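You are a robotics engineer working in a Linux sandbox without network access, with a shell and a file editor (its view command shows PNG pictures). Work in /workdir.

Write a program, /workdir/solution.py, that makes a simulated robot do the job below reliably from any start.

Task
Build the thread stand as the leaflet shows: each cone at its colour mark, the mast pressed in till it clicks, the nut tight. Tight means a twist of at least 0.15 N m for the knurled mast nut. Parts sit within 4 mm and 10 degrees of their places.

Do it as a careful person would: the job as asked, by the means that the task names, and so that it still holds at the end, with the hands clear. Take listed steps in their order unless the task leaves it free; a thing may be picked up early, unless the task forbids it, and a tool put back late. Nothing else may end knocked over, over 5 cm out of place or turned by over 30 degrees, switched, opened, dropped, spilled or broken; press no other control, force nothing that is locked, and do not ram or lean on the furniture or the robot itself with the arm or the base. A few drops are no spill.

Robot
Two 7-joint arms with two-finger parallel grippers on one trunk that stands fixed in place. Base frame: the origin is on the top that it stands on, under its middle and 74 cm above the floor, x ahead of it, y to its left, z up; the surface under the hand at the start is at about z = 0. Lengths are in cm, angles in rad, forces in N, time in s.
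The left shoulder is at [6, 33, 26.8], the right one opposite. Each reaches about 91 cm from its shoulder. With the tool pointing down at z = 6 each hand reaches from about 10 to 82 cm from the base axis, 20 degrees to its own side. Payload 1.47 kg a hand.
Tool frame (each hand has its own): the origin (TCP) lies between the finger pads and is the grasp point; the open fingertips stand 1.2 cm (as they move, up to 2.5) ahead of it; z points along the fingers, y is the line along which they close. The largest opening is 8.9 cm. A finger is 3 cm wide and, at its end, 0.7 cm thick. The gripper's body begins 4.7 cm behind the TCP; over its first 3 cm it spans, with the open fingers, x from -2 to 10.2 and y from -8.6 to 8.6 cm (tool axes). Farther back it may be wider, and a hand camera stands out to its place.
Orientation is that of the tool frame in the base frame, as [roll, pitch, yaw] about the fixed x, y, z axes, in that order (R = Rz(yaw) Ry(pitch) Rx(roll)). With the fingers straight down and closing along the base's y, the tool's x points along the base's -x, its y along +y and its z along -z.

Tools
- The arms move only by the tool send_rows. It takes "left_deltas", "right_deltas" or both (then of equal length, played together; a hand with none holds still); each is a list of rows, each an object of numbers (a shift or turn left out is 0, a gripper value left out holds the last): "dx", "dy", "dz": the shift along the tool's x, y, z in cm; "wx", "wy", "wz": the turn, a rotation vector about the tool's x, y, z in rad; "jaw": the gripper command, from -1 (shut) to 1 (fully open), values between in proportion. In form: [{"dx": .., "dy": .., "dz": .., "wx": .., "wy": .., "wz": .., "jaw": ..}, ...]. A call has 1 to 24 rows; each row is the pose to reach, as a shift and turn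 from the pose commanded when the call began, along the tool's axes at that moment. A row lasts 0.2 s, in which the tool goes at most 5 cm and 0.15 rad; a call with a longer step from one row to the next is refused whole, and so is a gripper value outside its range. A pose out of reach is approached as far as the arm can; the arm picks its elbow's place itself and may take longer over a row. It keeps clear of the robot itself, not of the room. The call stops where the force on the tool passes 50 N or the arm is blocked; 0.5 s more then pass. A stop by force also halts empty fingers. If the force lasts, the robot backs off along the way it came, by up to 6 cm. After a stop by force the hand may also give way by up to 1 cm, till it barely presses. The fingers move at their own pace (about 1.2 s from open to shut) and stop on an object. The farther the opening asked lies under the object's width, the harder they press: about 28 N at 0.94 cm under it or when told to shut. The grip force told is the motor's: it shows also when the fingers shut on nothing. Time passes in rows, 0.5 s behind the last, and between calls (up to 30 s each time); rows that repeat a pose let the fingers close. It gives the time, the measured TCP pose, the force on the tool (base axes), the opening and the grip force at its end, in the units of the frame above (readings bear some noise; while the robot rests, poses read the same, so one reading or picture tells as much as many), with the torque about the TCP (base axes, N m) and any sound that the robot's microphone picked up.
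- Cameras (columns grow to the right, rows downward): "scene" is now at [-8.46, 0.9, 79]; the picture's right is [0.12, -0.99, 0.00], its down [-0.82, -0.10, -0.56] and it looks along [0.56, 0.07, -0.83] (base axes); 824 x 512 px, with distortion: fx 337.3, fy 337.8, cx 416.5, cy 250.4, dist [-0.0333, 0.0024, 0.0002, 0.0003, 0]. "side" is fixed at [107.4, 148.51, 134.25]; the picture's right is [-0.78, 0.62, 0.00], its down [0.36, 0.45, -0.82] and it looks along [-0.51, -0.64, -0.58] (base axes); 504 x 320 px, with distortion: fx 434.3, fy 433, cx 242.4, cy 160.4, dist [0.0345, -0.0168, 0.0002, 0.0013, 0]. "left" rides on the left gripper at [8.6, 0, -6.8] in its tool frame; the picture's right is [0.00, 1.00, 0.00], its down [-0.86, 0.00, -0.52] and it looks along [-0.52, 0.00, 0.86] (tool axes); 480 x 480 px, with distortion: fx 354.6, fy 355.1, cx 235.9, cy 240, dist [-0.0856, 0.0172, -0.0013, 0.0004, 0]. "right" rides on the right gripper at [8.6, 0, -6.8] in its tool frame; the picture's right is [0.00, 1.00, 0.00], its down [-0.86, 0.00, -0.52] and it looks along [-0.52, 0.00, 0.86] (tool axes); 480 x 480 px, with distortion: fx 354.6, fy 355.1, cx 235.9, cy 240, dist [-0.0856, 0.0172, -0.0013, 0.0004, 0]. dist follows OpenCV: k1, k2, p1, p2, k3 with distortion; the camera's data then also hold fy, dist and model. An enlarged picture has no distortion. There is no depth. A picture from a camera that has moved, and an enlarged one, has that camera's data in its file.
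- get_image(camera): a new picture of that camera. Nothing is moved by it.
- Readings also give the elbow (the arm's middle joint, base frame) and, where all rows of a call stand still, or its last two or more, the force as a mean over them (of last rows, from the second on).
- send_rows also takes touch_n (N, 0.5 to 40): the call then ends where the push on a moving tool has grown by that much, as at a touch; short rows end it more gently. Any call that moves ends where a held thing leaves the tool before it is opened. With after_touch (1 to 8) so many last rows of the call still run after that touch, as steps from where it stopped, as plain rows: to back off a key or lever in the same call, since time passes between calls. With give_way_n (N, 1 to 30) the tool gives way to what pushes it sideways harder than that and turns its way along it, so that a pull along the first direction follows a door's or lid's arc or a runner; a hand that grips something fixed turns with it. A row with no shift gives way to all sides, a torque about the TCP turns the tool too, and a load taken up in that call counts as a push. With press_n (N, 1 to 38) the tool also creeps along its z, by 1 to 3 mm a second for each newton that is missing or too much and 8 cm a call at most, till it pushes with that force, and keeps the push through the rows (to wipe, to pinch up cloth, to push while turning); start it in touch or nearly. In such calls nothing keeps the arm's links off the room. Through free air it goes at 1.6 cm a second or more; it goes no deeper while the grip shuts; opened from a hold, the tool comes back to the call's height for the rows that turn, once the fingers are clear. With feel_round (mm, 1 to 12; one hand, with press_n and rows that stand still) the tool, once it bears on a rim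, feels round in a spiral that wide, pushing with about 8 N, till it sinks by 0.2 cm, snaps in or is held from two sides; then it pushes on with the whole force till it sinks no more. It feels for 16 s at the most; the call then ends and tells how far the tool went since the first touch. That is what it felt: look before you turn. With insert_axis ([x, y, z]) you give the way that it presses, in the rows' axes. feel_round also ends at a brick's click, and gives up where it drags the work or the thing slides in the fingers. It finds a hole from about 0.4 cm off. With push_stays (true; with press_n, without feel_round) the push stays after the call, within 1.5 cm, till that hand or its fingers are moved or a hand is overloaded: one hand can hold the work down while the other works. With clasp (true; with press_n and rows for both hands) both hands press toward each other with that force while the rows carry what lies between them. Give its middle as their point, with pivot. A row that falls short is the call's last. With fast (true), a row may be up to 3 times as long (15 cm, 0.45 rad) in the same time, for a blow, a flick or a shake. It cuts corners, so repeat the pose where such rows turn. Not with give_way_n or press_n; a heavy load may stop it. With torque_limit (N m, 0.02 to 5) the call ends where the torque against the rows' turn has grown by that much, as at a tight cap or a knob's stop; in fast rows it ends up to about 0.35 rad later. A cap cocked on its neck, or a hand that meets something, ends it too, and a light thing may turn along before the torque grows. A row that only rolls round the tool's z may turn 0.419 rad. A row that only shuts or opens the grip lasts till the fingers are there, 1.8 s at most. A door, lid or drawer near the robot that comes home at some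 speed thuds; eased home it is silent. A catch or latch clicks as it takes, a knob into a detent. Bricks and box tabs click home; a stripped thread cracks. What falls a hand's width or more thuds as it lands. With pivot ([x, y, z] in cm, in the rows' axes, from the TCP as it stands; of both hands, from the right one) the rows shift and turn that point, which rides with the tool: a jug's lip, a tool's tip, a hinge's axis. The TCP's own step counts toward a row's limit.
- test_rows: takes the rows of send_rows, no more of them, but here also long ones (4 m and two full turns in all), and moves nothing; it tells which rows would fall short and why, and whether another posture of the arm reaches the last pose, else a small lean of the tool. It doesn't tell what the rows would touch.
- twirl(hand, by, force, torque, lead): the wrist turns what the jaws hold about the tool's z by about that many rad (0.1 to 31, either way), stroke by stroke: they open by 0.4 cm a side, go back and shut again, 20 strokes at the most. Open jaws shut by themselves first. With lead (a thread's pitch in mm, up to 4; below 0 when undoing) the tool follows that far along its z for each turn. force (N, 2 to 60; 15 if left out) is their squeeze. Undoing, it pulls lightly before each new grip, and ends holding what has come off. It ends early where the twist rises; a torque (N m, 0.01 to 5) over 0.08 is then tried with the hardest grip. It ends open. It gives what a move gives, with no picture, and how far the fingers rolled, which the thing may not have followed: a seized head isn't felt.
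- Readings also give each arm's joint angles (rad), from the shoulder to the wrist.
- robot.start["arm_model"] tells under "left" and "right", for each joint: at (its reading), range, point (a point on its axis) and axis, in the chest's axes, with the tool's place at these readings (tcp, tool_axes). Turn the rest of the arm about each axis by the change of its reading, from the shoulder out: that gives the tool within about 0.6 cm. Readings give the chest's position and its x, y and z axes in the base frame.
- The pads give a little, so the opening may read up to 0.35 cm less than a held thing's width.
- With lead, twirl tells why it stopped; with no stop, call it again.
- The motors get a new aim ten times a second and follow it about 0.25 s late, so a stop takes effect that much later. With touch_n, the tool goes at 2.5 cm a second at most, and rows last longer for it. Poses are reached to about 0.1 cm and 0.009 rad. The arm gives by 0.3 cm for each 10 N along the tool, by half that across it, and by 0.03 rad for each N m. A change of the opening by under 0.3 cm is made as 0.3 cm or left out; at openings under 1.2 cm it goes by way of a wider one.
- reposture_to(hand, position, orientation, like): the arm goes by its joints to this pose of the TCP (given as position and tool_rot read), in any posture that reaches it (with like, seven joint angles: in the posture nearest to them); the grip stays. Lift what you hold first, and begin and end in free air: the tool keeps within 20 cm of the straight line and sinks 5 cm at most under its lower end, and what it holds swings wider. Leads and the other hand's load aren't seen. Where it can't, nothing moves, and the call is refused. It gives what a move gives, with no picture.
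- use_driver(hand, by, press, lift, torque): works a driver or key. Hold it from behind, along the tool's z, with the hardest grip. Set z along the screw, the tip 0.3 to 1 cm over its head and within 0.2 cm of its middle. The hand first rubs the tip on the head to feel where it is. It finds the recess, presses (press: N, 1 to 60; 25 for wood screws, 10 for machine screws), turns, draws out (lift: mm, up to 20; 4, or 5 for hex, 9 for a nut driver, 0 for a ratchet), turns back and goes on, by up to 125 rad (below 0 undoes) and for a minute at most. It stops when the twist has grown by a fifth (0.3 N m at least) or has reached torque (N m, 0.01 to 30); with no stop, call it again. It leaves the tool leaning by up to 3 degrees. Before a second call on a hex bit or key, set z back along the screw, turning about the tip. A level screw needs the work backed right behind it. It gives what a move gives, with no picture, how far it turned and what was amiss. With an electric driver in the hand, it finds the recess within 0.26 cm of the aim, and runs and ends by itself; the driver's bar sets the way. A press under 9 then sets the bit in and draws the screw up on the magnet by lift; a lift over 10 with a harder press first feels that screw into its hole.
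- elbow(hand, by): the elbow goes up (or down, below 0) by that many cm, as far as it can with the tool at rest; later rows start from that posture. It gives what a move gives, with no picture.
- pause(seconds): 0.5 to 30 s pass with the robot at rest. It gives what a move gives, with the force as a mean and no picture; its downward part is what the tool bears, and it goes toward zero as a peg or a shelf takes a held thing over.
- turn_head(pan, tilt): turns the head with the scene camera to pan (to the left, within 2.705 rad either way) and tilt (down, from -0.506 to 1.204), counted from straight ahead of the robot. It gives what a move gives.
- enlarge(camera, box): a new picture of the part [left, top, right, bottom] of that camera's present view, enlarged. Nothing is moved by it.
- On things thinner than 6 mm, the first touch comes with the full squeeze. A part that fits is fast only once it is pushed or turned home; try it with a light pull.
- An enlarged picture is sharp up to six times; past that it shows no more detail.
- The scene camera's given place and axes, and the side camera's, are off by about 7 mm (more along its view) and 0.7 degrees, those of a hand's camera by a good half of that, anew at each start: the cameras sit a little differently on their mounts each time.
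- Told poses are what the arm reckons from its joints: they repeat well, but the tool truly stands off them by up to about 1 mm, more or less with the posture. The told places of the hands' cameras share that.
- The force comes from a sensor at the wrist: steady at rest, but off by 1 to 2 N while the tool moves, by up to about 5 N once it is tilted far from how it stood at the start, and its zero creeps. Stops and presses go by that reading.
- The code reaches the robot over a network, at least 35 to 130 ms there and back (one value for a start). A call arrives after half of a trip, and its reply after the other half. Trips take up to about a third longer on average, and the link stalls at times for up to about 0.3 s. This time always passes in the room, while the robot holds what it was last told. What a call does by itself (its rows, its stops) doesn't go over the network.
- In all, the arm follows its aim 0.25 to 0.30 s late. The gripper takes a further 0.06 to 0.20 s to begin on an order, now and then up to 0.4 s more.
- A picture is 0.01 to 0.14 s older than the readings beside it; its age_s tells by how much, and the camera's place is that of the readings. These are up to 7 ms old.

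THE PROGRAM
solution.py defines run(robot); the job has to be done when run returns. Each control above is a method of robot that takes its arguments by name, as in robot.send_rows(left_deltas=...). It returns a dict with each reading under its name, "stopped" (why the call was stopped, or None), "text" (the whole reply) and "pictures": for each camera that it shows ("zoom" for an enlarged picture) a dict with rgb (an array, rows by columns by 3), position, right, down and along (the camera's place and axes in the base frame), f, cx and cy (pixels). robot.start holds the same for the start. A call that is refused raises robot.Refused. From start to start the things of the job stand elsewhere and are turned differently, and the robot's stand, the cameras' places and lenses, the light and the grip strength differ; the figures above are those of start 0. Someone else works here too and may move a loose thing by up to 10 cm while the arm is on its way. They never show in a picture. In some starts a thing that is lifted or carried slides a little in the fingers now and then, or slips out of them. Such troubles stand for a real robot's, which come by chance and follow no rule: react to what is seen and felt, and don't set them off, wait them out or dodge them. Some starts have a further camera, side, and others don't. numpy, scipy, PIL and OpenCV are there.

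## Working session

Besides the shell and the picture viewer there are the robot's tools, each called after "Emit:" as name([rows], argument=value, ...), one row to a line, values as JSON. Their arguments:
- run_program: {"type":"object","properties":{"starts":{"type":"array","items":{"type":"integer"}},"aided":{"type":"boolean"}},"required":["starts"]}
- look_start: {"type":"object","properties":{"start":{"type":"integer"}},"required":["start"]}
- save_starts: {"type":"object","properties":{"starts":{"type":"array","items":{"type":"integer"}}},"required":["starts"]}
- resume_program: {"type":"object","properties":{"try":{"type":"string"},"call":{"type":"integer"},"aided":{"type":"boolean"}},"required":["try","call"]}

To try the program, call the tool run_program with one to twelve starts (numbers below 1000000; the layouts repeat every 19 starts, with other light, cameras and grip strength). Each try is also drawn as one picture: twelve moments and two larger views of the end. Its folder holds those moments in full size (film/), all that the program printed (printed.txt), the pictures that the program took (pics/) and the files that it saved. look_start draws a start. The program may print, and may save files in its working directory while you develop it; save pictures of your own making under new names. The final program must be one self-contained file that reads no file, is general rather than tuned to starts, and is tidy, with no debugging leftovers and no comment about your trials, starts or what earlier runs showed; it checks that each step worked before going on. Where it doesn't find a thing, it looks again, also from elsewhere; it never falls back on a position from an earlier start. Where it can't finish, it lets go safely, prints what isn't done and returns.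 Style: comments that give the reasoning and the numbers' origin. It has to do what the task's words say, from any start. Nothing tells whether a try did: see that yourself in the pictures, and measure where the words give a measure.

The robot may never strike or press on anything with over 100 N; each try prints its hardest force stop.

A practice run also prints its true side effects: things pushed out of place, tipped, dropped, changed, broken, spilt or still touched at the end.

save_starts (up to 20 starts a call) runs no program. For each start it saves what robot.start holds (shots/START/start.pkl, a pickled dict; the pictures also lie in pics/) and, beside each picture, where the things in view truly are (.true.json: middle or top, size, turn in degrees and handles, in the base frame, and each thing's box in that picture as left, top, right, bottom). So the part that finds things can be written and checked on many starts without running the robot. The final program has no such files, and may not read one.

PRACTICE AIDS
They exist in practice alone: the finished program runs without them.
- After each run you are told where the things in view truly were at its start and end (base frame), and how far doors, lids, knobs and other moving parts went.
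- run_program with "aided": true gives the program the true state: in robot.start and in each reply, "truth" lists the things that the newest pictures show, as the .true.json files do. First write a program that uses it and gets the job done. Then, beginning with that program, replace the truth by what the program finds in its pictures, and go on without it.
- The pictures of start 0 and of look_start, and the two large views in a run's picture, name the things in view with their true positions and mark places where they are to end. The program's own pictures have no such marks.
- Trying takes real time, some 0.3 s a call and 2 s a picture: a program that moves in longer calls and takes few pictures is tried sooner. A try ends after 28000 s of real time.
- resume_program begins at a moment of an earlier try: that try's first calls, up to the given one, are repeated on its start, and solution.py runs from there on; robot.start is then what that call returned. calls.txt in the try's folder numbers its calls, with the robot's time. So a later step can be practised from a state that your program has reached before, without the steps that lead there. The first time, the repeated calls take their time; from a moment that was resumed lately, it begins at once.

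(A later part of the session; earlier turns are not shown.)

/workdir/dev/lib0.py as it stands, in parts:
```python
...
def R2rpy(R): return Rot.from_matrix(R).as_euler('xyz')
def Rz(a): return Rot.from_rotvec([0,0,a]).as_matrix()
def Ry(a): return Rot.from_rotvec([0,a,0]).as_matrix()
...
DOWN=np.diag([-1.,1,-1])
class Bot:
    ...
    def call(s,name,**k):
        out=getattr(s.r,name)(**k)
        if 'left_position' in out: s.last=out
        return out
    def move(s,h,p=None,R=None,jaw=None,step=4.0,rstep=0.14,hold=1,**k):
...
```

View /workdir/runs/002_start0/pics/007_right.png

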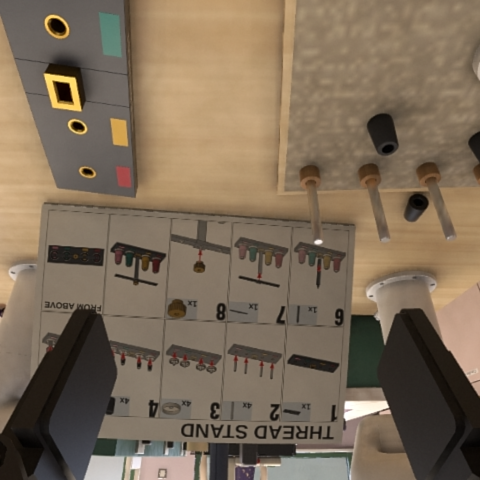

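View /workdir/runs/002_start0/pics/011_zoom.png

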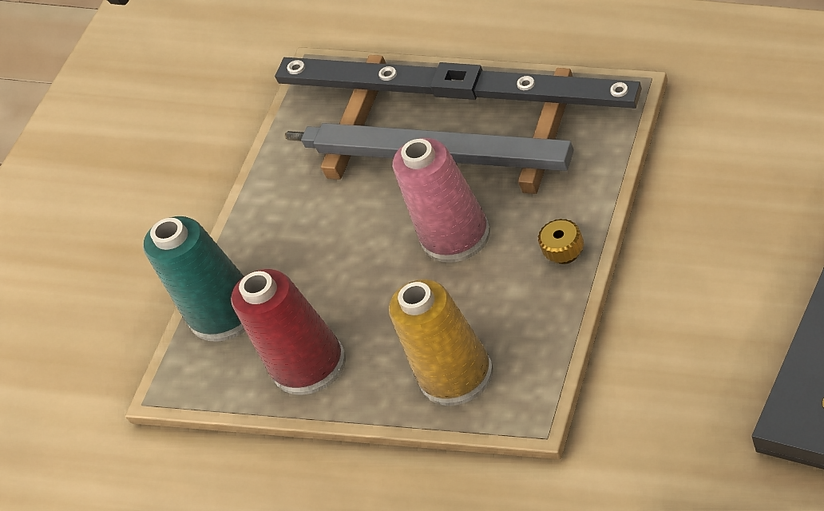

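View /workdir/runs/002_start0/pics/012_zoom.png

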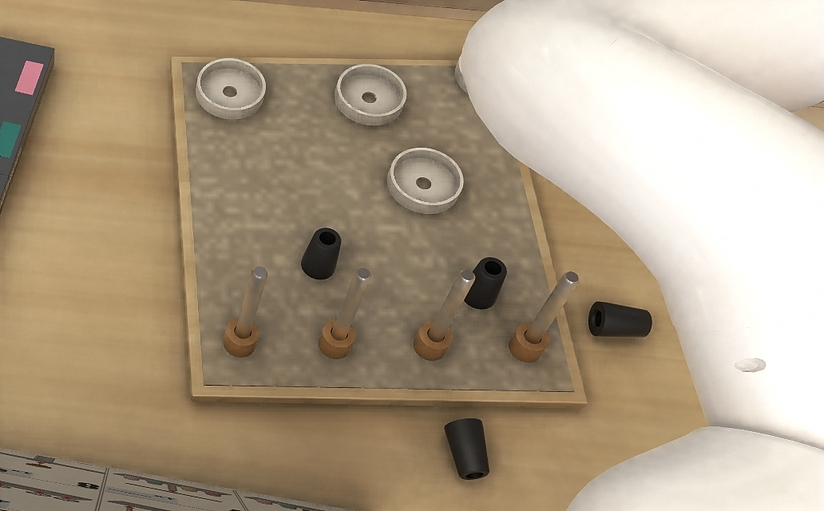

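View /workdir/runs/002_start0/pics/013_zoom.png

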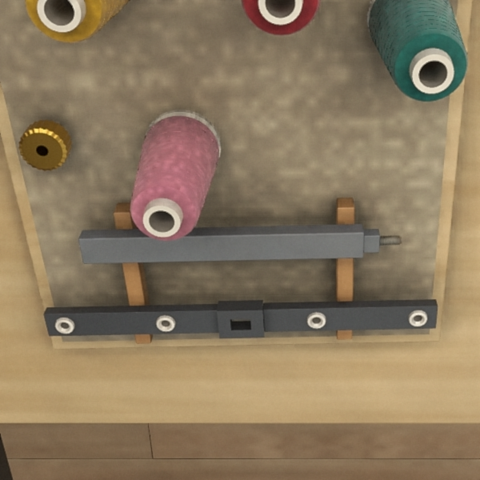

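```bash
cd /workdir; cat dev/lib0.py > solution.py; cat >> solution.py <<'EOF'

def run(robot):
    b=Bot(robot)
    o=b.move('right',[48,0,32])
    o=b.move('right',R=Rz(-1.5)@DOWN)
    o=b.move('right',R=Rz(-3.1)@DOWN)
    R=Ry(0.75)@Rz(-3.1)@DOWN
    o=b.move('right',[42,6,27],R=R); print(o['text'])
    o=b.call('get_image',camera='right')
    ims=[]
    for y in (30,150,270):
      for x in (0,120,240,360):
        o=b.call('enlarge',camera='right',box=[x,y,x+120,y+120])
        ims.append(o['pictures']['zoom']['rgb'])
    big=np.vstack([np.hstack(ims[i*4:i*4+4]) for i in range(3)])
    cv2.imwrite('leaf.png',big[::-1,::-1,::-1])
EOF
```

```text
(no output)
```

Emit:
run_program(starts=[0])

```text
start 0: the program ran to its end; ended at 11 s after 17 calls; force stops 0; side effects: none; picture: runs/003_start0/film.png
truly, at the start (base frame, cm): thread stand base middle [47.2, 12.7, 1.8], turned -9.0 degrees; spool pin middle [38.5, -28.2, 5.7], turned 96.0 degrees; white cone saucer middle [62.5, -27.7, 1.8], turned 79.0 degrees; black cone holder middle [43.5, -14.5, 2.9], turned 65.0 degrees; red thread cone middle [35.7, 46.9, 5.3], turned 92.0 degrees; spool pin middle [37.8, -21.9, 5.7], turned 96.0 degrees; white cone saucer middle [58.5, -7.8, 1.8], turned 28.0 degrees; black cone holder middle [41.5, -35.0, 1.1], turned -178.0 degrees; yellow thread cone middle [36.1, 37.9, 5.3], turned 153.0 degrees; spool pin middle [37.2, -15.5, 5.7], turned 96.0 degrees; white cone saucer middle [51.4, -22.1, 1.8], turned 84.0 degrees; black cone holder middle [42.4, -25.4, 2.9], turned 68.0 degrees; teal thread cone middle [38.7, 53.4, 5.3], turned -105.0 degrees; spool pin middle [36.5, -9.1, 5.7], turned 96.0 degrees; white cone saucer middle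 [59.2, -18.4, 1.8], turned 33.0 degrees; black cone holder middle [30.5, -24.0, 1.1], turned -57.0 degrees
truly, at the end (base frame, cm): thread stand base middle [47.2, 12.7, 1.8], turned -9.0 degrees; spool pin middle [38.5, -28.2, 5.7], turned 96.0 degrees; white cone saucer middle [62.5, -27.7, 1.8], turned 79.0 degrees; black cone holder middle [43.5, -14.5, 2.9], turned 65.0 degrees; red thread cone middle [35.7, 46.9, 5.3], turned 92.0 degrees; spool pin middle [37.8, -21.9, 5.7], turned 96.0 degrees; white cone saucer middle [58.5, -7.8, 1.8], turned 28.0 degrees; black cone holder middle [41.5, -35.0, 1.1], turned -178.0 degrees; yellow thread cone middle [36.1, 37.9, 5.3], turned 153.0 degrees; spool pin middle [37.2, -15.5, 5.7], turned 96.0 degrees; white cone saucer middle [51.4, -22.1, 1.8], turned 84.0 degrees; black cone holder middle [42.4, -25.4, 2.9], turned 68.0 degrees; teal thread cone middle [38.7, 53.4, 5.3], turned -105.0 degrees; spool pin middle [36.5, -9.1, 5.7], turned 96.0 degrees; white cone saucer middle [59.2, -18.4, 1.8], turned 33.0 degrees; black cone holder middle [30.5, -24.0, 1.1], turned -57.0 degrees
time_s: 9.7
left_position: [35.56, 47.87, 33.65]
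left_tool_rot: [-3.142, 0.0, -3.14]
left_wrist_force: [0.0, 0.1, 0.0]
left_torque: [-0.03, -0.01, 0.0]
left_gripper_width: 8.88
left_grip_force: 0.0
left_joint angles: [0.03, -0.546, -0.367, 2.196, -0.188, 1.464, 2.875]
left_elbow: [-5.0, 35.19, 54.39]
right_position: [41.92, 6.03, 26.89]
right_tool_rot: [-3.101, 0.752, 0.056]
right_wrist_force: [-0.3, -0.7, -0.5]
right_torque: [0.1, 0.04, -0.07]
right_gripper_width: 8.88
right_grip_force: 0.1
right_joint angles: [0.632, 0.796, -0.047, 0.848, 0.499, 2.107, 0.67]
right_elbow: [25.99, -18.7, 43.59]
right joints allow a turn about the tool's z of: [2.443, -4.014]
chest position: [-0.02, 0.01, 26.81]
chest axes: [[1.0, 0.0, 0.0], [0.0, 1.0, 0.0], [0.0, 0.0, 1.0]]
head pan, tilt: [0.119, 0.972]
```

```bash
cd /workdir; ls runs/003_start0; ls; find . -name leaf.png
```

```text
calls.txt
film
film.png
leaf.png
pics
printed.txt
solution.py
dev
pics
runs
shots
solution.py
start0
tmp
./runs/003_start0/leaf.png
```

View /workdir/runs/003_start0/leaf.png

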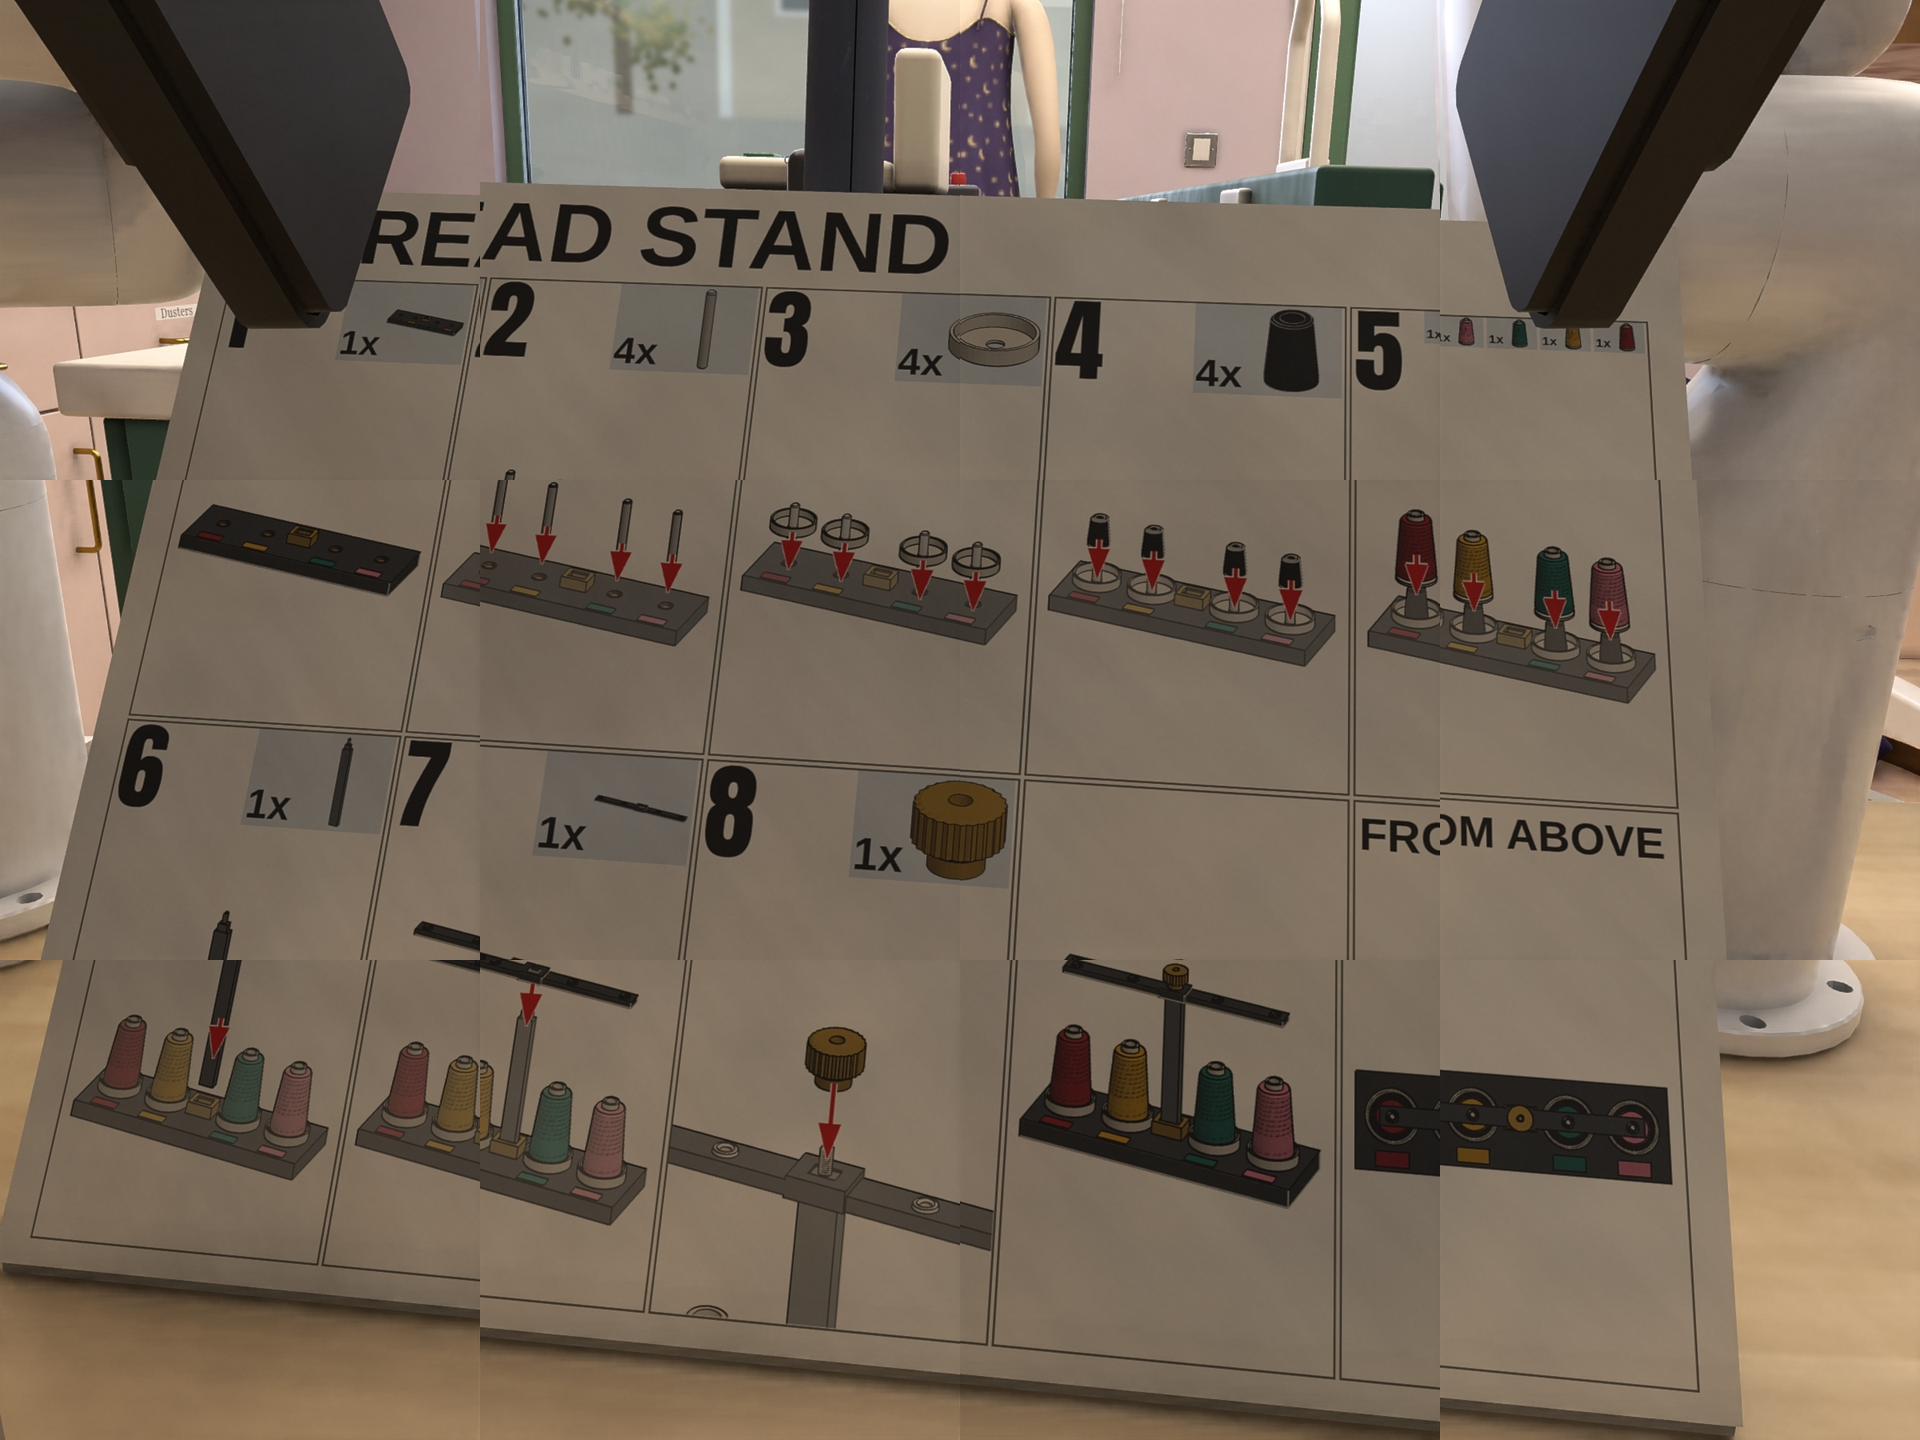

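```bash
cd /workdir; cat >> dev/lib0.py <<'EOF'

CAM_P=np.array([8.6,0,-6.8]); CAM_A=np.array([-0.5164,0,0.8563])
def view_pose(target,dist,yaw,lean):
    """camera looks at target from dist; lean = angle of the view from straight down, toward heading yaw"""
    R=Rz(yaw)@Ry(np.arcsin(0.5164)-lean)@DOWN
    return np.array(target)-dist*(R@CAM_A)-R@CAM_P, R
def goto(b,h,p,R):
    try:
        o=b.call('reposture_to',hand=h,position=[float(v) for v in p],orientation=[float(v) for v in R2rpy(R)])
    except b.r.Refused as e:
        print('refused',e); return None
    print(h,np.round(p,1),o[h+'_position'],o[h+'_joint angles'],o['stopped'],o['time_s'])
    return o
def zoom(b,h,half):
    return b.call('enlarge',camera=h,box=[236-half,240-half,236+half,240+half])
EOF
cat dev/lib0.py > solution.py; cat >> solution.py <<'EOF'

def run(robot):
    b=Bot(robot)
    b.move('left',[35,50,34])
    for yaw,lean,d in [(0.3,0.55,30),(-0.9,0.4,30),(-2.0,0.3,30),(-2.9,0.1,32),(2.2,0.5,30),(1.3,0.8,30)]:
        p,R=view_pose([47.2,12.7,2],d,yaw,lean)
        if goto(b,'right',p,R):
            b.call('get_image',camera='right'); zoom(b,'right',130); zoom(b,'right',45)
    for t,yaw,lean,d in [([37.2,-15.5,5],-2.6,0.9,26),([43.5,-14.5,3],-2.9,0.1,24),([51.4,-22.1,2],-2.9,0.1,22),([51.4,-22.1,2],0.2,0.9,26),([41.5,-35,1.1],-2.9,0.1,24),([41.5,-35,1.1],1.5,0.9,26)]:
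        p,R=view_pose(t,d,yaw,lean)
        if goto(b,'right',p,R):
            b.call('get_image',camera='right'); zoom(b,'right',45)
            if t[2]==5: zoom(b,'right',100)
    p,R=view_pose([45,-35,2],35,0,0.55); goto(b,'right',p,R)
    for yaw,lean,d in [(-0.3,0.55,30),(-1.6,0.4,30),(2.9,0.1,32),(1.6,0.5,30)]:
        p,R=view_pose([47.2,12.7,2],d,yaw,lean)
        if goto(b,'left',p,R):
            b.call('get_image',camera='left')
    for t,yaw,lean,d in [([54,45,3],3.0,0.05,30),([54,45,3],3.0,0.7,27),([54,50,3],-1.6,0.8,27),([52,40,3],1.6,0.8,27)]:
        p,R=view_pose(t,d,yaw,lean)
        if goto(b,'left',p,R):
            b.call('get_image',camera='left'); zoom(b,'left',160)
            for dx in (-110,0,110):
                b.call('enlarge',camera='left',box=[176+dx,180,296+dx,300] if yaw==3.0 else [176,180+dx,296,300+dx])
    for t,yaw,lean,d in [([36.1,37.9,5.3],3.0,0.05,28),([36.1,37.9,5.3],1.8,1.1,28),([46.5,35.5,2],1.7,1.1,28),([46.5,35.5,2],3.0,0.1,25)]:
        p,R=view_pose(t,d,yaw,lean)
        if goto(b,'left',p,R):
            b.call('get_image',camera='left'); zoom(b,'left',65 if t[2]>3 else 45)
EOF
```

```text
(no output)
```

Emit:
run_program(starts=[0])

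```text
start 0: the program ran to its end; ended at 66 s after 89 calls; force stops 0; side effects: none; picture: runs/004_start0/film.png
truly, at the start (base frame, cm): thread stand base middle [47.2, 12.7, 1.8], turned -9.0 degrees; spool pin middle [38.5, -28.2, 5.7], turned 96.0 degrees; white cone saucer middle [62.5, -27.7, 1.8], turned 79.0 degrees; black cone holder middle [43.5, -14.5, 2.9], turned 65.0 degrees; red thread cone middle [35.7, 46.9, 5.3], turned 92.0 degrees; spool pin middle [37.8, -21.9, 5.7], turned 96.0 degrees; white cone saucer middle [58.5, -7.8, 1.8], turned 28.0 degrees; black cone holder middle [41.5, -35.0, 1.1], turned -178.0 degrees; yellow thread cone middle [36.1, 37.9, 5.3], turned 153.0 degrees; spool pin middle [37.2, -15.5, 5.7], turned 96.0 degrees; white cone saucer middle [51.4, -22.1, 1.8], turned 84.0 degrees; black cone holder middle [42.4, -25.4, 2.9], turned 68.0 degrees; teal thread cone middle [38.7, 53.4, 5.3], turned -105.0 degrees; spool pin middle [36.5, -9.1, 5.7], turned 96.0 degrees; white cone saucer middle [59.2, -18.4, 1.8], turned 33.0 degrees; black cone holder middle [30.5, -24.0, 1.1], turned -57.0 degrees
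truly, at the end (base frame, cm): thread stand base middle [47.2, 12.7, 1.8], turned -9.0 degrees; spool pin middle [38.5, -28.2, 5.7], turned 96.0 degrees; white cone saucer middle [62.5, -27.7, 1.8], turned 79.0 degrees; black cone holder middle [43.5, -14.5, 2.9], turned 65.0 degrees; red thread cone middle [35.7, 46.9, 5.3], turned 92.0 degrees; spool pin middle [37.8, -21.9, 5.7], turned 96.0 degrees; white cone saucer middle [58.5, -7.8, 1.8], turned 28.0 degrees; black cone holder middle [41.5, -35.0, 1.1], turned -178.0 degrees; yellow thread cone middle [36.1, 37.9, 5.3], turned 153.0 degrees; spool pin middle [37.2, -15.5, 5.7], turned 96.0 degrees; white cone saucer middle [51.4, -22.1, 1.8], turned 84.0 degrees; black cone holder middle [42.4, -25.4, 2.9], turned 68.0 degrees; teal thread cone middle [38.7, 53.4, 5.3], turned -105.0 degrees; spool pin middle [36.5, -9.1, 5.7], turned 96.0 degrees; white cone saucer middle [59.2, -18.4, 1.8], turned 33.0 degrees; black cone holder middle [30.5, -24.0, 1.1], turned -57.0 degrees
0.279, 1.368, 0.295, 1.244, -1.518] None 5.8
right [48.1 14.7 22. ] [48.08, 14.64, 22.02] [1.19, 0.435, -0.447, 1.6, 0.328, 0.935, -0.506] None 8.1
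right [45.6 12.3 24. ] [45.65, 12.27, 24.02] [1.934, 0.417, -1.129, 1.89, 0.162, 0.705, 0.56] None 10.4
right [50.8  7.8 21.2] [50.75, 7.8, 21.18] [1.311, 0.604, -0.77, 1.426, 0.375, 1.276, 1.47] None 12.8
right [44.1  1.6 18.5] [44.14, 1.64, 18.46] [0.871, 0.063, -0.178, 2.166, 0.239, 0.712, 2.37] None 15.1
right [ 45.7 -10.4  17.8] [45.71, -10.38, 17.8] [0.143, 0.319, 0.429, 1.78, -0.12, 1.431, 0.075] None 18.8
right [ 41.1 -15.1  17.1] [41.07, -15.12, 17.02] [0.485, -0.414, -0.003, 2.786, -0.307, 0.354, 0.506] None 21.2
right [ 48.8 -22.7  14.1] [48.82, -22.74, 14.04] [0.513, -0.168, -0.307, 2.681, -0.175, 0.183, 0.12] None 23.4
right [ 41.7 -24.1  14.8] [41.62, -24.03, 14.78] [-0.805, -0.897, 1.119, 2.745, 1.175, 0.834, 2.382] None 27.0
right [ 39.1 -35.6  15.2] [39.04, -35.5, 15.15] [0.457, -0.796, -0.805, 2.958, -0.747, 0.487, 0.089] None 30.7
right [ 40.8 -44.9  13.9] [40.79, -44.86, 13.88] [-0.122, -0.108, -0.375, 2.429, 0.344, 0.993, 0.932] None 33.0
right [ 35.4 -35.   25.1] [35.24, -34.94, 25.06] [-1.321, -1.148, 0.838, 2.471, 0.749, 1.623, 2.302] None 35.7
left [40.5 14.8 20.8] [40.52, 14.76, 20.82] [-0.833, -0.689, 1.134, 2.316, 0.654, 1.23, 2.791] None 38.2
left [47.3 16.8 21.7] [47.34, 16.8, 21.61] [-0.215, -0.037, 0.644, 2.103, -0.124, 1.127, 2.023] None 40.0
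left [45.6 13.1 24. ] [45.6, 13.1, 24.01] [0.84, -0.38, -0.333, 2.515, -0.419, 0.595, 0.562] None 42.6
left [47.4  6.6 21.2] [47.4, 6.59, 21.15] [0.525, 0.073, 0.03, 2.007, 0.037, 1.044, -1.005] None 45.2
left [51.2 45.4 22.9] [51.21, 45.29, 22.89] [0.061, -0.278, -0.372, 2.484, 0.243, 0.483, -0.654] None 47.6
left [61.8 43.9 18.3] [61.81, 43.94, 18.33] [-0.175, 0.489, -0.002, 1.489, -0.045, 1.311, -0.302] None 50.8
left [54.3 59.3 17.4] [54.22, 59.38, 17.42] [-0.197, 0.471, -0.482, 1.607, 0.431, 1.307, 0.738] None 53.4
left [52.3 30.7 17.4] [52.27, 30.65, 17.44] [0.07, 0.075, 0.091, 2.117, -0.304, 1.021, -1.215] None 57.0
left [33.2 38.3 23.2] [33.23, 38.31, 23.18] [-0.935, -1.283, 0.463, 2.929, 0.874, 1.218, -1.079] None 59.8
left [39.3 24.2 16.8] [39.35, 24.18, 16.8] [0.248, -0.049, 0.269, 2.295, -0.405, 1.316, -0.644] None 62.4
left [48.3 21.6 13.5] [48.34, 21.54, 13.43] [0.476, 0.255, 0.01, 2.026, -0.478, 1.246, -0.709] None 64.0
left [44.2 35.8 17. ] [44.18, 35.88, 17.06] [-0.183, -0.459, 0.112, 2.815, 0.393, 0.377, -0.552] None 66.0
```

```bash
cd /workdir/runs; ls; ls 004*/pics | grep png | tr '\n' ' '
```

```text
002_start0
003_start0
004_start0
000_left.png 000_right.png 000_scene.png 000_side.png 003_right.png 004_zoom.png 005_zoom.png 008_right.png 009_zoom.png 010_zoom.png 012_right.png 013_zoom.png 014_zoom.png 016_right.png 017_zoom.png 018_zoom.png 021_right.png 022_zoom.png 023_zoom.png 025_right.png 026_zoom.png 027_zoom.png 030_right.png 031_zoom.png 032_zoom.png 034_right.png 035_zoom.png 037_right.png 038_zoom.png 041_right.png 042_zoom.png 044_right.png 045_zoom.png 048_right.png 049_zoom.png 053_left.png 055_left.png 057_left.png 060_left.png 062_left.png 063_zoom.png 064_zoom.png 065_zoom.png 066_zoom.png 069_left.png 070_zoom.png 071_zoom.png 072_zoom.png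 073_zoom.png 075_left.png 076_zoom.png 077_zoom.png 078_zoom.png 079_zoom.png 082_left.png 083_zoom.png 084_zoom.png 085_zoom.png 086_zoom.png 088_left.png 089_zoom.png 092_left.png 093_zoom.png 095_left.png 096_zoom.png 098_left.png 099_zoom.png 
```

```bash
cd /workdir; cat > dev/mont.py <<'EOF'
import sys,glob,cv2,numpy as np,os
# usage: mont.py run cols size n1 n2 ...
run=sys.argv[1]; cols=int(sys.argv[2]); size=int(sys.argv[3])
d=glob.glob(f'/workdir/runs/{int(run):03d}_*')[0]
ims=[]
for n in sys.argv[4:]:
    f=[x for x in glob.glob(f'{d}/pics/{int(n):03d}_*.png')][0]
    im=cv2.imread(f); s=size/max(im.shape[:2]); im=cv2.resize(im,None,fx=s,fy=s,interpolation=cv2.INTER_AREA if s<1 else cv2.INTER_CUBIC)
    c=np.zeros((size,size,3),np.uint8); c[:im.shape[0],:im.shape[1]]=im[:size,:size]
    cv2.putText(c,n,(3,16),0,0.55,(0,0,255),2); ims.append(c)
while len(ims)%cols: ims.append(np.zeros_like(ims[0]))
cv2.imwrite('/workdir/tmp/m.jpg',np.vstack([np.hstack(ims[i:i+cols]) for i in range(0,len(ims),cols)]),[1,92])
EOF
python3 dev/mont.py 4 4 480 3 5 16 17 18 27 31 32 35 38 42 45
```

```text
(no output)
```

View /workdir/tmp/m.jpg

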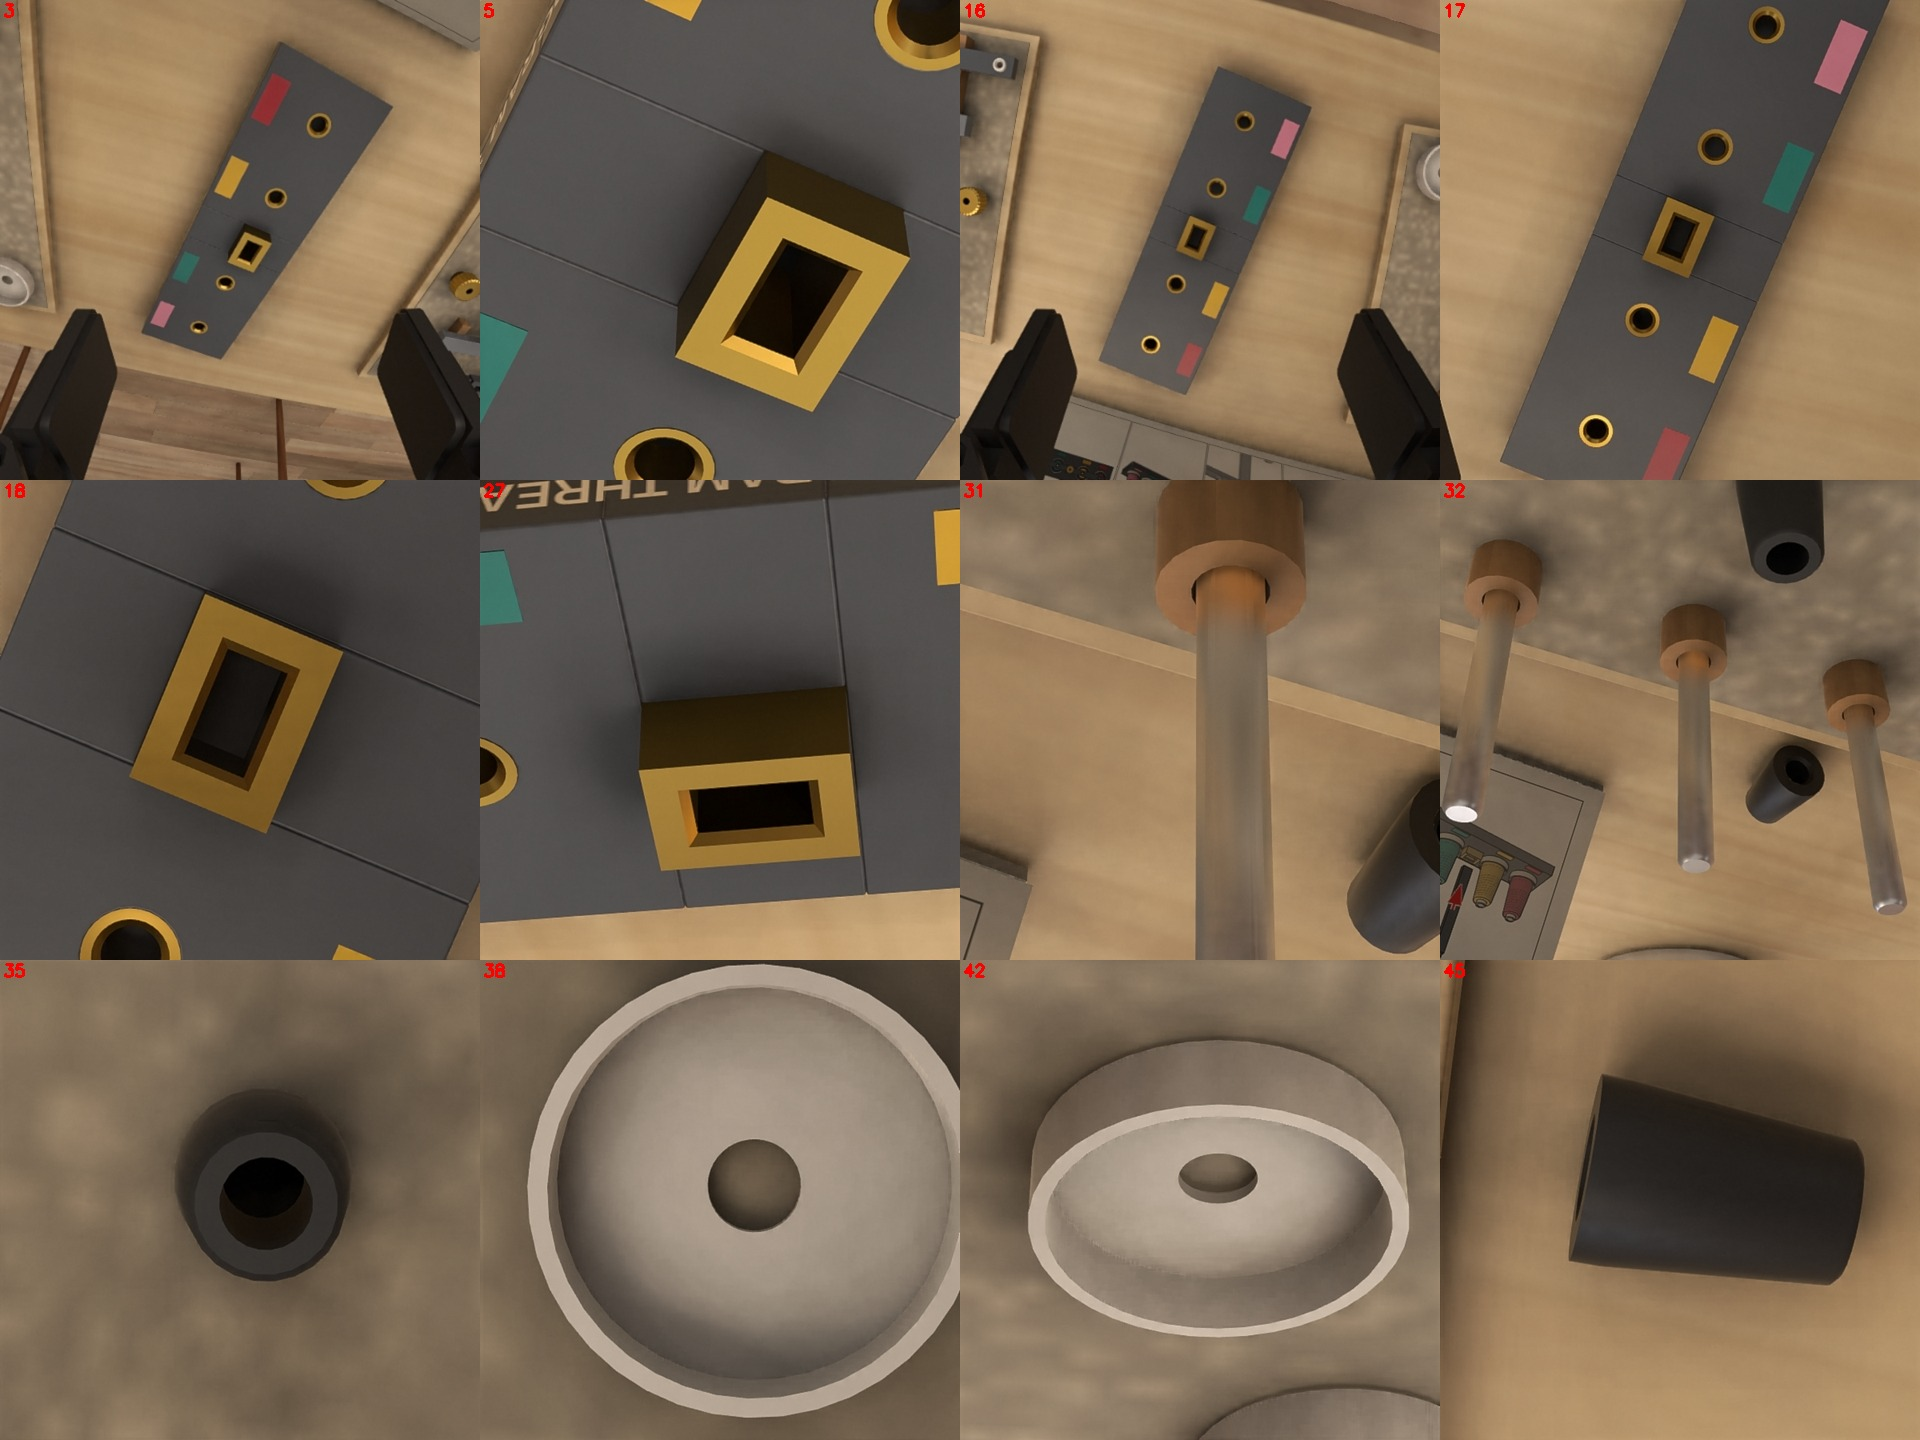

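```bash
cd /workdir; python3 dev/mont.py 4 4 480 63 64 65 66 70 71 72 73 76 77 89 93 95 96 99 83
```

```text
(no output)
```

View /workdir/tmp/m.jpg

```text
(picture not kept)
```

```bash
cd /workdir
cat > dev/meas.py <<'EOF'
import numpy as np, cv2, json, glob
from scipy.spatial.transform import Rotation as Rot
from scipy.ndimage import gaussian_filter1d
class V:
    def __init__(s,run,n,cam=None):
        d=glob.glob(f'/workdir/runs/{run:03d}_*')[0]
        f=glob.glob(f'{d}/pics/{n:03d}_*.png')[0]; j=json.load(open(f[:-3]+'json'))
        s.bgr=cv2.imread(f); s.im=np.log(s.bgr.astype(np.float32)+15); s.n=n
        s.C0=np.array(j['position']); M=np.array([j['right'],j['down'],j['along']]); u,_,vt=np.linalg.svd(M); s.M0=u@vt
        s.f=np.array([j['f'],j.get('fy',j['f'])]); s.c=np.array([j['cx'],j['cy']]); s.dist=j.get('dist',[0]*5); s.cam=cam
        s.set(np.zeros(6))
    def set(s,m):
        s.C=s.C0+s.M0.T@m[:3]; s.M=Rot.from_rotvec(m[3:6]).as_matrix().T@s.M0
    def proj(s,P):
        q=(P-s.C)@s.M.T; x=q[...,0]/q[...,2]; y=q[...,1]/q[...,2]; r=x*x+y*y; k1,k2,p1,p2,k3=s.dist
        g=1+k1*r+k2*r*r
        return np.stack([x*g+2*p1*x*y+p2*(r+2*x*x),y*g+p1*(r+2*y*y)+2*p2*x*y],-1)*s.f+s.c
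    def ray(s,uv):
        K=np.array([[s.f[0],0,s.c[0]],[0,s.f[1],s.c[1]],[0,0,1]])
        p=cv2.undistortPoints(np.array(uv,float).reshape(-1,1,2),K,np.array(s.dist,float)).reshape(-1,2)
        return np.c_[p,np.ones(len(p))]@s.M
    def at(s,uv,z):
        d=s.ray(uv); return s.C+d*((z-s.C[2])/d[:,2])[:,None]
def tri(obs):
    A=np.zeros((3,3)); b=np.zeros(3)
    for v,uv in obs:
        d=v.ray(uv)[0]; d/=np.linalg.norm(d); N=np.eye(3)-np.outer(d,d); A+=N; b+=N@v.C
    return np.linalg.solve(A,b)
def ring(r,z,c=(0,0),n=48,a0=0,a1=2*np.pi):
    a=np.linspace(a0,a1,n,endpoint=False)
    return np.c_[c[0]+r*np.cos(a),c[1]+r*np.sin(a),z+0*a],np.c_[-np.sin(a),np.cos(a),0*a]
def seg(p,q,n=10):
    p=np.array(p,float);q=np.array(q,float);t=(np.arange(n)+.5)/n*0.9+0.05
    return p+t[:,None]*(q-p),np.tile((q-p)/np.linalg.norm(q-p),(n,1))
def rect(x0,x1,y0,y1,z,n=(10,10)):
    c=[(x0,y0,z),(x1,y0,z),(x1,y1,z),(x0,y1,z)]
    return cat([seg(c[i],c[(i+1)%4],n[i%2]) for i in range(4)])
def cat(l): return np.vstack([a for a,b in l]),np.vstack([b for a,b in l])
def find(v,P,T,R):
    u=v.proj(P); t=v.proj(P+1e-3*T)-u; t/=np.linalg.norm(t,axis=1)[:,None]; n=np.c_[-t[:,1],t[:,0]]
    s=np.arange(-R-3,R+3.01,0.5)
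    pr=0
    for k in (-1.5,0,1.5):
        g=(u[:,None]+s[None,:,None]*n[:,None]+k*t[:,None]).astype(np.float32)
        pr=pr+cv2.remap(v.im,g[...,0],g[...,1],cv2.INTER_LINEAR,borderMode=cv2.BORDER_REPLICATE)/3
    m=np.linalg.norm(gaussian_filter1d(pr,1.5,axis=1,order=1),axis=2)
    pk=(m[:,1:-1]>m[:,:-2])&(m[:,1:-1]>=m[:,2:])&(abs(s[1:-1])<=R)
    w=np.where(pk,np.sqrt(m[:,1:-1])*np.exp(-.5*(s[1:-1]/(0.7*R))**2),0); i=w.argmax(1)+1; r=np.arange(len(u))
    a,b,c=m[r,i-1],m[r,i],m[r,i+1]; off=s[i]+0.25*(a-c)/(a-2*b+c-1e-9)
    ok=(w.max(1)>0)&(b>0.02)&(u.min(1)>4)&(u[:,0]<v.im.shape[1]-5)&(u[:,1]<v.im.shape[0]-5)
    return u+off[:,None]*n,n,ok
def fit(model,x,views,sig,Rs=(12,8,5,3,2,2),cm=None):
    """model(x,v)->P,T (may set the view's mount)"""
    x0=x.copy(); x=x.copy(); sig=np.array(sig,float)
    for R in Rs:
        obs=[]
        for v in views:
            P,T=model(x,v); obs.append(find(v,P,T,R if cm is None else max(2,R*cm*v.f[0]/np.linalg.norm(P.mean(0)-v.C))))
        def res(x): return np.concatenate([((v.proj(model(x,v)[0])-u)*n).sum(1)[ok] for v,(u,n,ok) in zip(views,obs)])
        r=res(x); J=np.stack([(res(x+1e-4*e)-r)/1e-4 for e in np.eye(len(x))],1); dx=np.zeros(len(x))
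        for it in range(8):
            rr=r+J@dx; sc=max(0.3,1.5*np.median(abs(rr))); w=1/(1+(rr/sc)**2)**2/sc**2
            dx=np.linalg.solve(J.T@(w[:,None]*J)+np.diag(1/sig**2),-J.T@(w*r)-(x-x0)/sig**2)
        x+=dx
    print('median residual',np.median(abs(res(x))).round(3),len(r))
    return x
def draw(model,x,views,cols=3,name='/workdir/tmp/m.jpg',k=1.3):
    ims=[]
    for v in views:
        im=cv2.resize(v.bgr,None,fx=k,fy=k,interpolation=cv2.INTER_CUBIC); u=(v.proj(model(x,v)[0])+.5)*k-.5
        for p in u:
            if abs(p).max()<3000: cv2.circle(im,tuple((p*16).round().astype(int)),20,(255,255,0),-1,cv2.LINE_AA,4)
        cv2.putText(im,str(v.n),(3,16),0,0.55,(0,0,255),2); ims.append(im)
    while len(ims)%cols: ims.append(ims[0]*0)
    cv2.imwrite(name,np.vstack([np.hstack(ims[i:i+cols]) for i in range(0,len(ims),cols)]),[1,92])
def pose(x,PT):
    R=Rot.from_rotvec(x[3:6]).as_matrix(); return PT[0]@R.T+x[:3],PT[1]@R.T
EOF
cat > dev/m1.py <<'EOF'
from meas import *
np.set_printoptions(precision=3,suppress=True,linewidth=150)
v=V(4,16); 
a=np.radians(-9); R=Rot.from_rotvec([0,0,a]).as_matrix()
pts=dict(h=[(284,121),(256,188),(216,284),(190,344)],corner=[(259,67),(351,106),(227,394),(139,360)],pink=[(327,119),(339,124),(325,159),(311,153)],teal=[(299,186),(310,191),(296,225),(284,219)],yel=[(256,282),(268,287),(254,318),(242,313)],red=[(229,343),(241,348),(228,378),(217,372)])
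for k,p in pts.items(): print(k,((v.at(p,2.0)-[47.2,12.7,0])@R)[:,:2].round(2).tolist())
v=V(4,18)
print(((v.at([(205,114),(343,173),(267,353),(129,296),(224,157),(300,189),(248,313),(172,281)],3.5)-[47.2,12.7,0])@R)[:,:2].round(2).tolist())
EOF
cd dev; python3 m1.py
```

```text
h [[11.45, 0.23], [5.08, 0.2], [-4.32, 0.16], [-10.59, 0.22]]
corner [[14.9, 4.09], [15.04, -4.73], [-13.89, -4.92], [-14.01, 4.09]]
pink [[13.13, -3.21], [13.16, -4.37], [9.84, -4.45], [9.83, -3.09]]
teal [[6.75, -3.26], [6.73, -4.35], [3.46, -4.41], [3.53, -3.2]]
yel [[-2.73, -3.14], [-2.73, -4.34], [-5.92, -4.31], [-5.91, -3.1]]
red [[-9.06, -3.11], [-9.08, -4.34], [-12.33, -4.37], [-12.18, -3.18]]
[[1.9, 1.37], [1.89, -1.05], [-1.29, -1.06], [-1.29, 1.36], [1.38, 0.82], [1.38, -0.51], [-0.8, -0.52], [-0.8, 0.81]]
```

```bash
cd /workdir/dev; cat > m2.py <<'EOF'
from meas import *
np.set_printoptions(precision=3,suppress=True,linewidth=150)
vs=[V(4,n,0) for n in (3,4,5,8,9,10,12,13,14,16,17,18,21,22,23,25,26,27)]+[V(4,n,1) for n in (53,55,57,60)]
names='h1 h2 hy r mx my0 my1 sx sy sz ix iy L W'.split()
d0=[4.7,11,0.6,0.8,1.6,-2.8,-4.0,1.6,1.2,1.5,1.1,0.66,14.5,4.5]
def model(x,v):
    v.set(x[6+6*v.cam:12+6*v.cam])
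    h1,h2,hy,r,mx,my0,my1,sx,sy,sz,ix,iy,L,W=x[18:]
    l=[rect(-L,L,-W,W,0,(30,12)),rect(-sx,sx,hy-sy,hy+sy,sz),rect(-ix,ix,hy-iy,hy+iy,sz)]
    for h in (-h2,-h1,h1,h2): l+=[ring(r,0,(h,hy),20),rect(h-mx,h+mx,my1,my0,0,(6,3))]
    return pose(x,cat(l))
x=np.r_[47.2,12.7,2.0,0,0,np.radians(-9),np.zeros(12),d0]
sig=np.r_[1,1,1,.002,.002,.1,[.4,.4,.4,.007,.007,.007]*2,[1e-4]*14]
from scipy.optimize import least_squares
# coarse: colour marks
def marks(v):
    hsv=cv2.cvtColor(v.bgr,cv2.COLOR_BGR2HSV); out=[]
    for (h0,h1,s0),X in (((72,95,80),4.7),((165,178,70),11),((0,0,0),0)):
        if X==0: continue
        m=((hsv[...,0]>=h0)&(hsv[...,0]<=h1)&(hsv[...,1]>s0)&(hsv[...,1]<(255 if X==4.7 else 135))).astype(np.uint8)
        n,lab,st,c=cv2.connectedComponentsWithStats(m)
        P=pose(x,(np.array([[X,-3.4,0]]),np.zeros((1,3))))[0]; u=v.proj(P)[0]
        cand=[i for i in range(1,n) if st[i,4]>100 and np.linalg.norm(c[i]-u)<25]
        if cand: out.append((X,c[max(cand,key=lambda i:st[i,4])]))
    return out
full=[v for v in vs if v.dist[0]!=0]
ob=[(v,X,c) for v in full for X,c in marks(v)]
def res(y):
    z=np.r_[y,d0]; r=[]
    for v,X,c in ob:
        v.set(z[6+6*v.cam:12+6*v.cam]); r.append(v.proj(pose(z,(np.array([[X,-3.4,0]]),np.zeros((1,3))))[0])[0]-c)
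    return np.r_[np.concatenate(r),(y-x[:18])/sig[:18]]
s=least_squares(res,x[:18],loss='soft_l1'); x[:18]=s.x; print(len(ob),x[:18])
x=fit(model,x,full,sig,Rs=(6,4,3,2))
sig[18:]=0.3; sig[-2:]=1e-4
x=fit(model,x,vs,sig,Rs=(.25,.2,.12,.08,.06),cm=True)
print(x[:6],np.degrees(x[5]),x[6:12],x[12:18],dict(zip(names,x[18:].round(3).tolist())))
np.save('cal4.npy',x)
for v in vs:
    P,T=model(x,v); u,n,ok=find(v,P,T,6); r=((v.proj(P)-u)*n).sum(1)[ok]
    A=n[ok]; w=abs(r)<4; sh=np.linalg.lstsq(A[w],r[w],rcond=None)[0]
    print(v.n,'shift mm',(sh*300/v.f[0]).round(2),'med px',np.median(abs(r-A@sh)).round(2),end=' | ')
draw(model,x,[v for v in vs if v.n in (4,5,17,18,27,55)])
EOF
python3 m2.py
```

```text
20 [47.248 12.759  2.141 -0.    -0.    -0.16  -0.162  0.07   0.17  -0.003 -0.009  0.003 -0.118 -0.242 -0.145 -0.001  0.    -0.003]
median residual 0.67 2885
median residual 0.439 5040
[47.314 12.771  1.899  0.004 -0.002 -0.159] -9.101534883905849 [-0.393 -0.233  0.137 -0.008 -0.002  0.002] [-0.311 -0.573  0.172 -0.007  0.007 -0.002] {'h1': 4.719, 'h2': 11.044, 'hy': 0.584, 'r': 0.753, 'mx': 1.621, 'my0': -2.708, 'my1': -4.156, 'sx': 1.613, 'sy': 1.166, 'sz': 1.352, 'ix': 1.079, 'iy': 0.577, 'L': 14.5, 'W': 4.5}
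3 shift mm [0.15 0.39] med px 0.55 | 4 shift mm [ 0.1  -0.09] med px 0.75 | 5 shift mm [-0.13 -0.08] med px 0.8 | 8 shift mm [0.32 0.3 ] med px 0.35 | 9 shift mm [ 0.03 -0.12] med px 0.46 | 10 shift mm [ 0.07 -0.1 ] med px 0.5 | 12 shift mm [0.05 0.06] med px 0.35 | 13 shift mm [-0.12 -0.27] med px 0.41 | 14 shift mm [-0.07 -0.22] med px 0.17 | 16 shift mm [-0.34  0.49] med px 0.48 | 17 shift mm [-0.28 -0.12] med px 0.54 | 18 shift mm [-0.18 -0.21] med px 0.7 | 21 shift mm [-0.17  0.7 ] med px 0.58 | 22 shift mm [-0.22  0.39] med px 0.54 | 23 shift mm [-0.2   0.15] med px 0.69 | 25 shift mm [0.31 0.27] med px 0.81 | 26 shift mm [ 0.11 -0.19] med px 0.87 | 27 shift mm [ 0.1  -0.13] med px 0.91 | 53 shift mm [0.45 0.83] med px 0.5 | 55 shift mm [0.7  0.17] med px 0.68 | 57 shift mm [-0.59 -0.73] med px 0.72 | 60 shift mm [-1.23 -0.11] med px 0.7 | 
```

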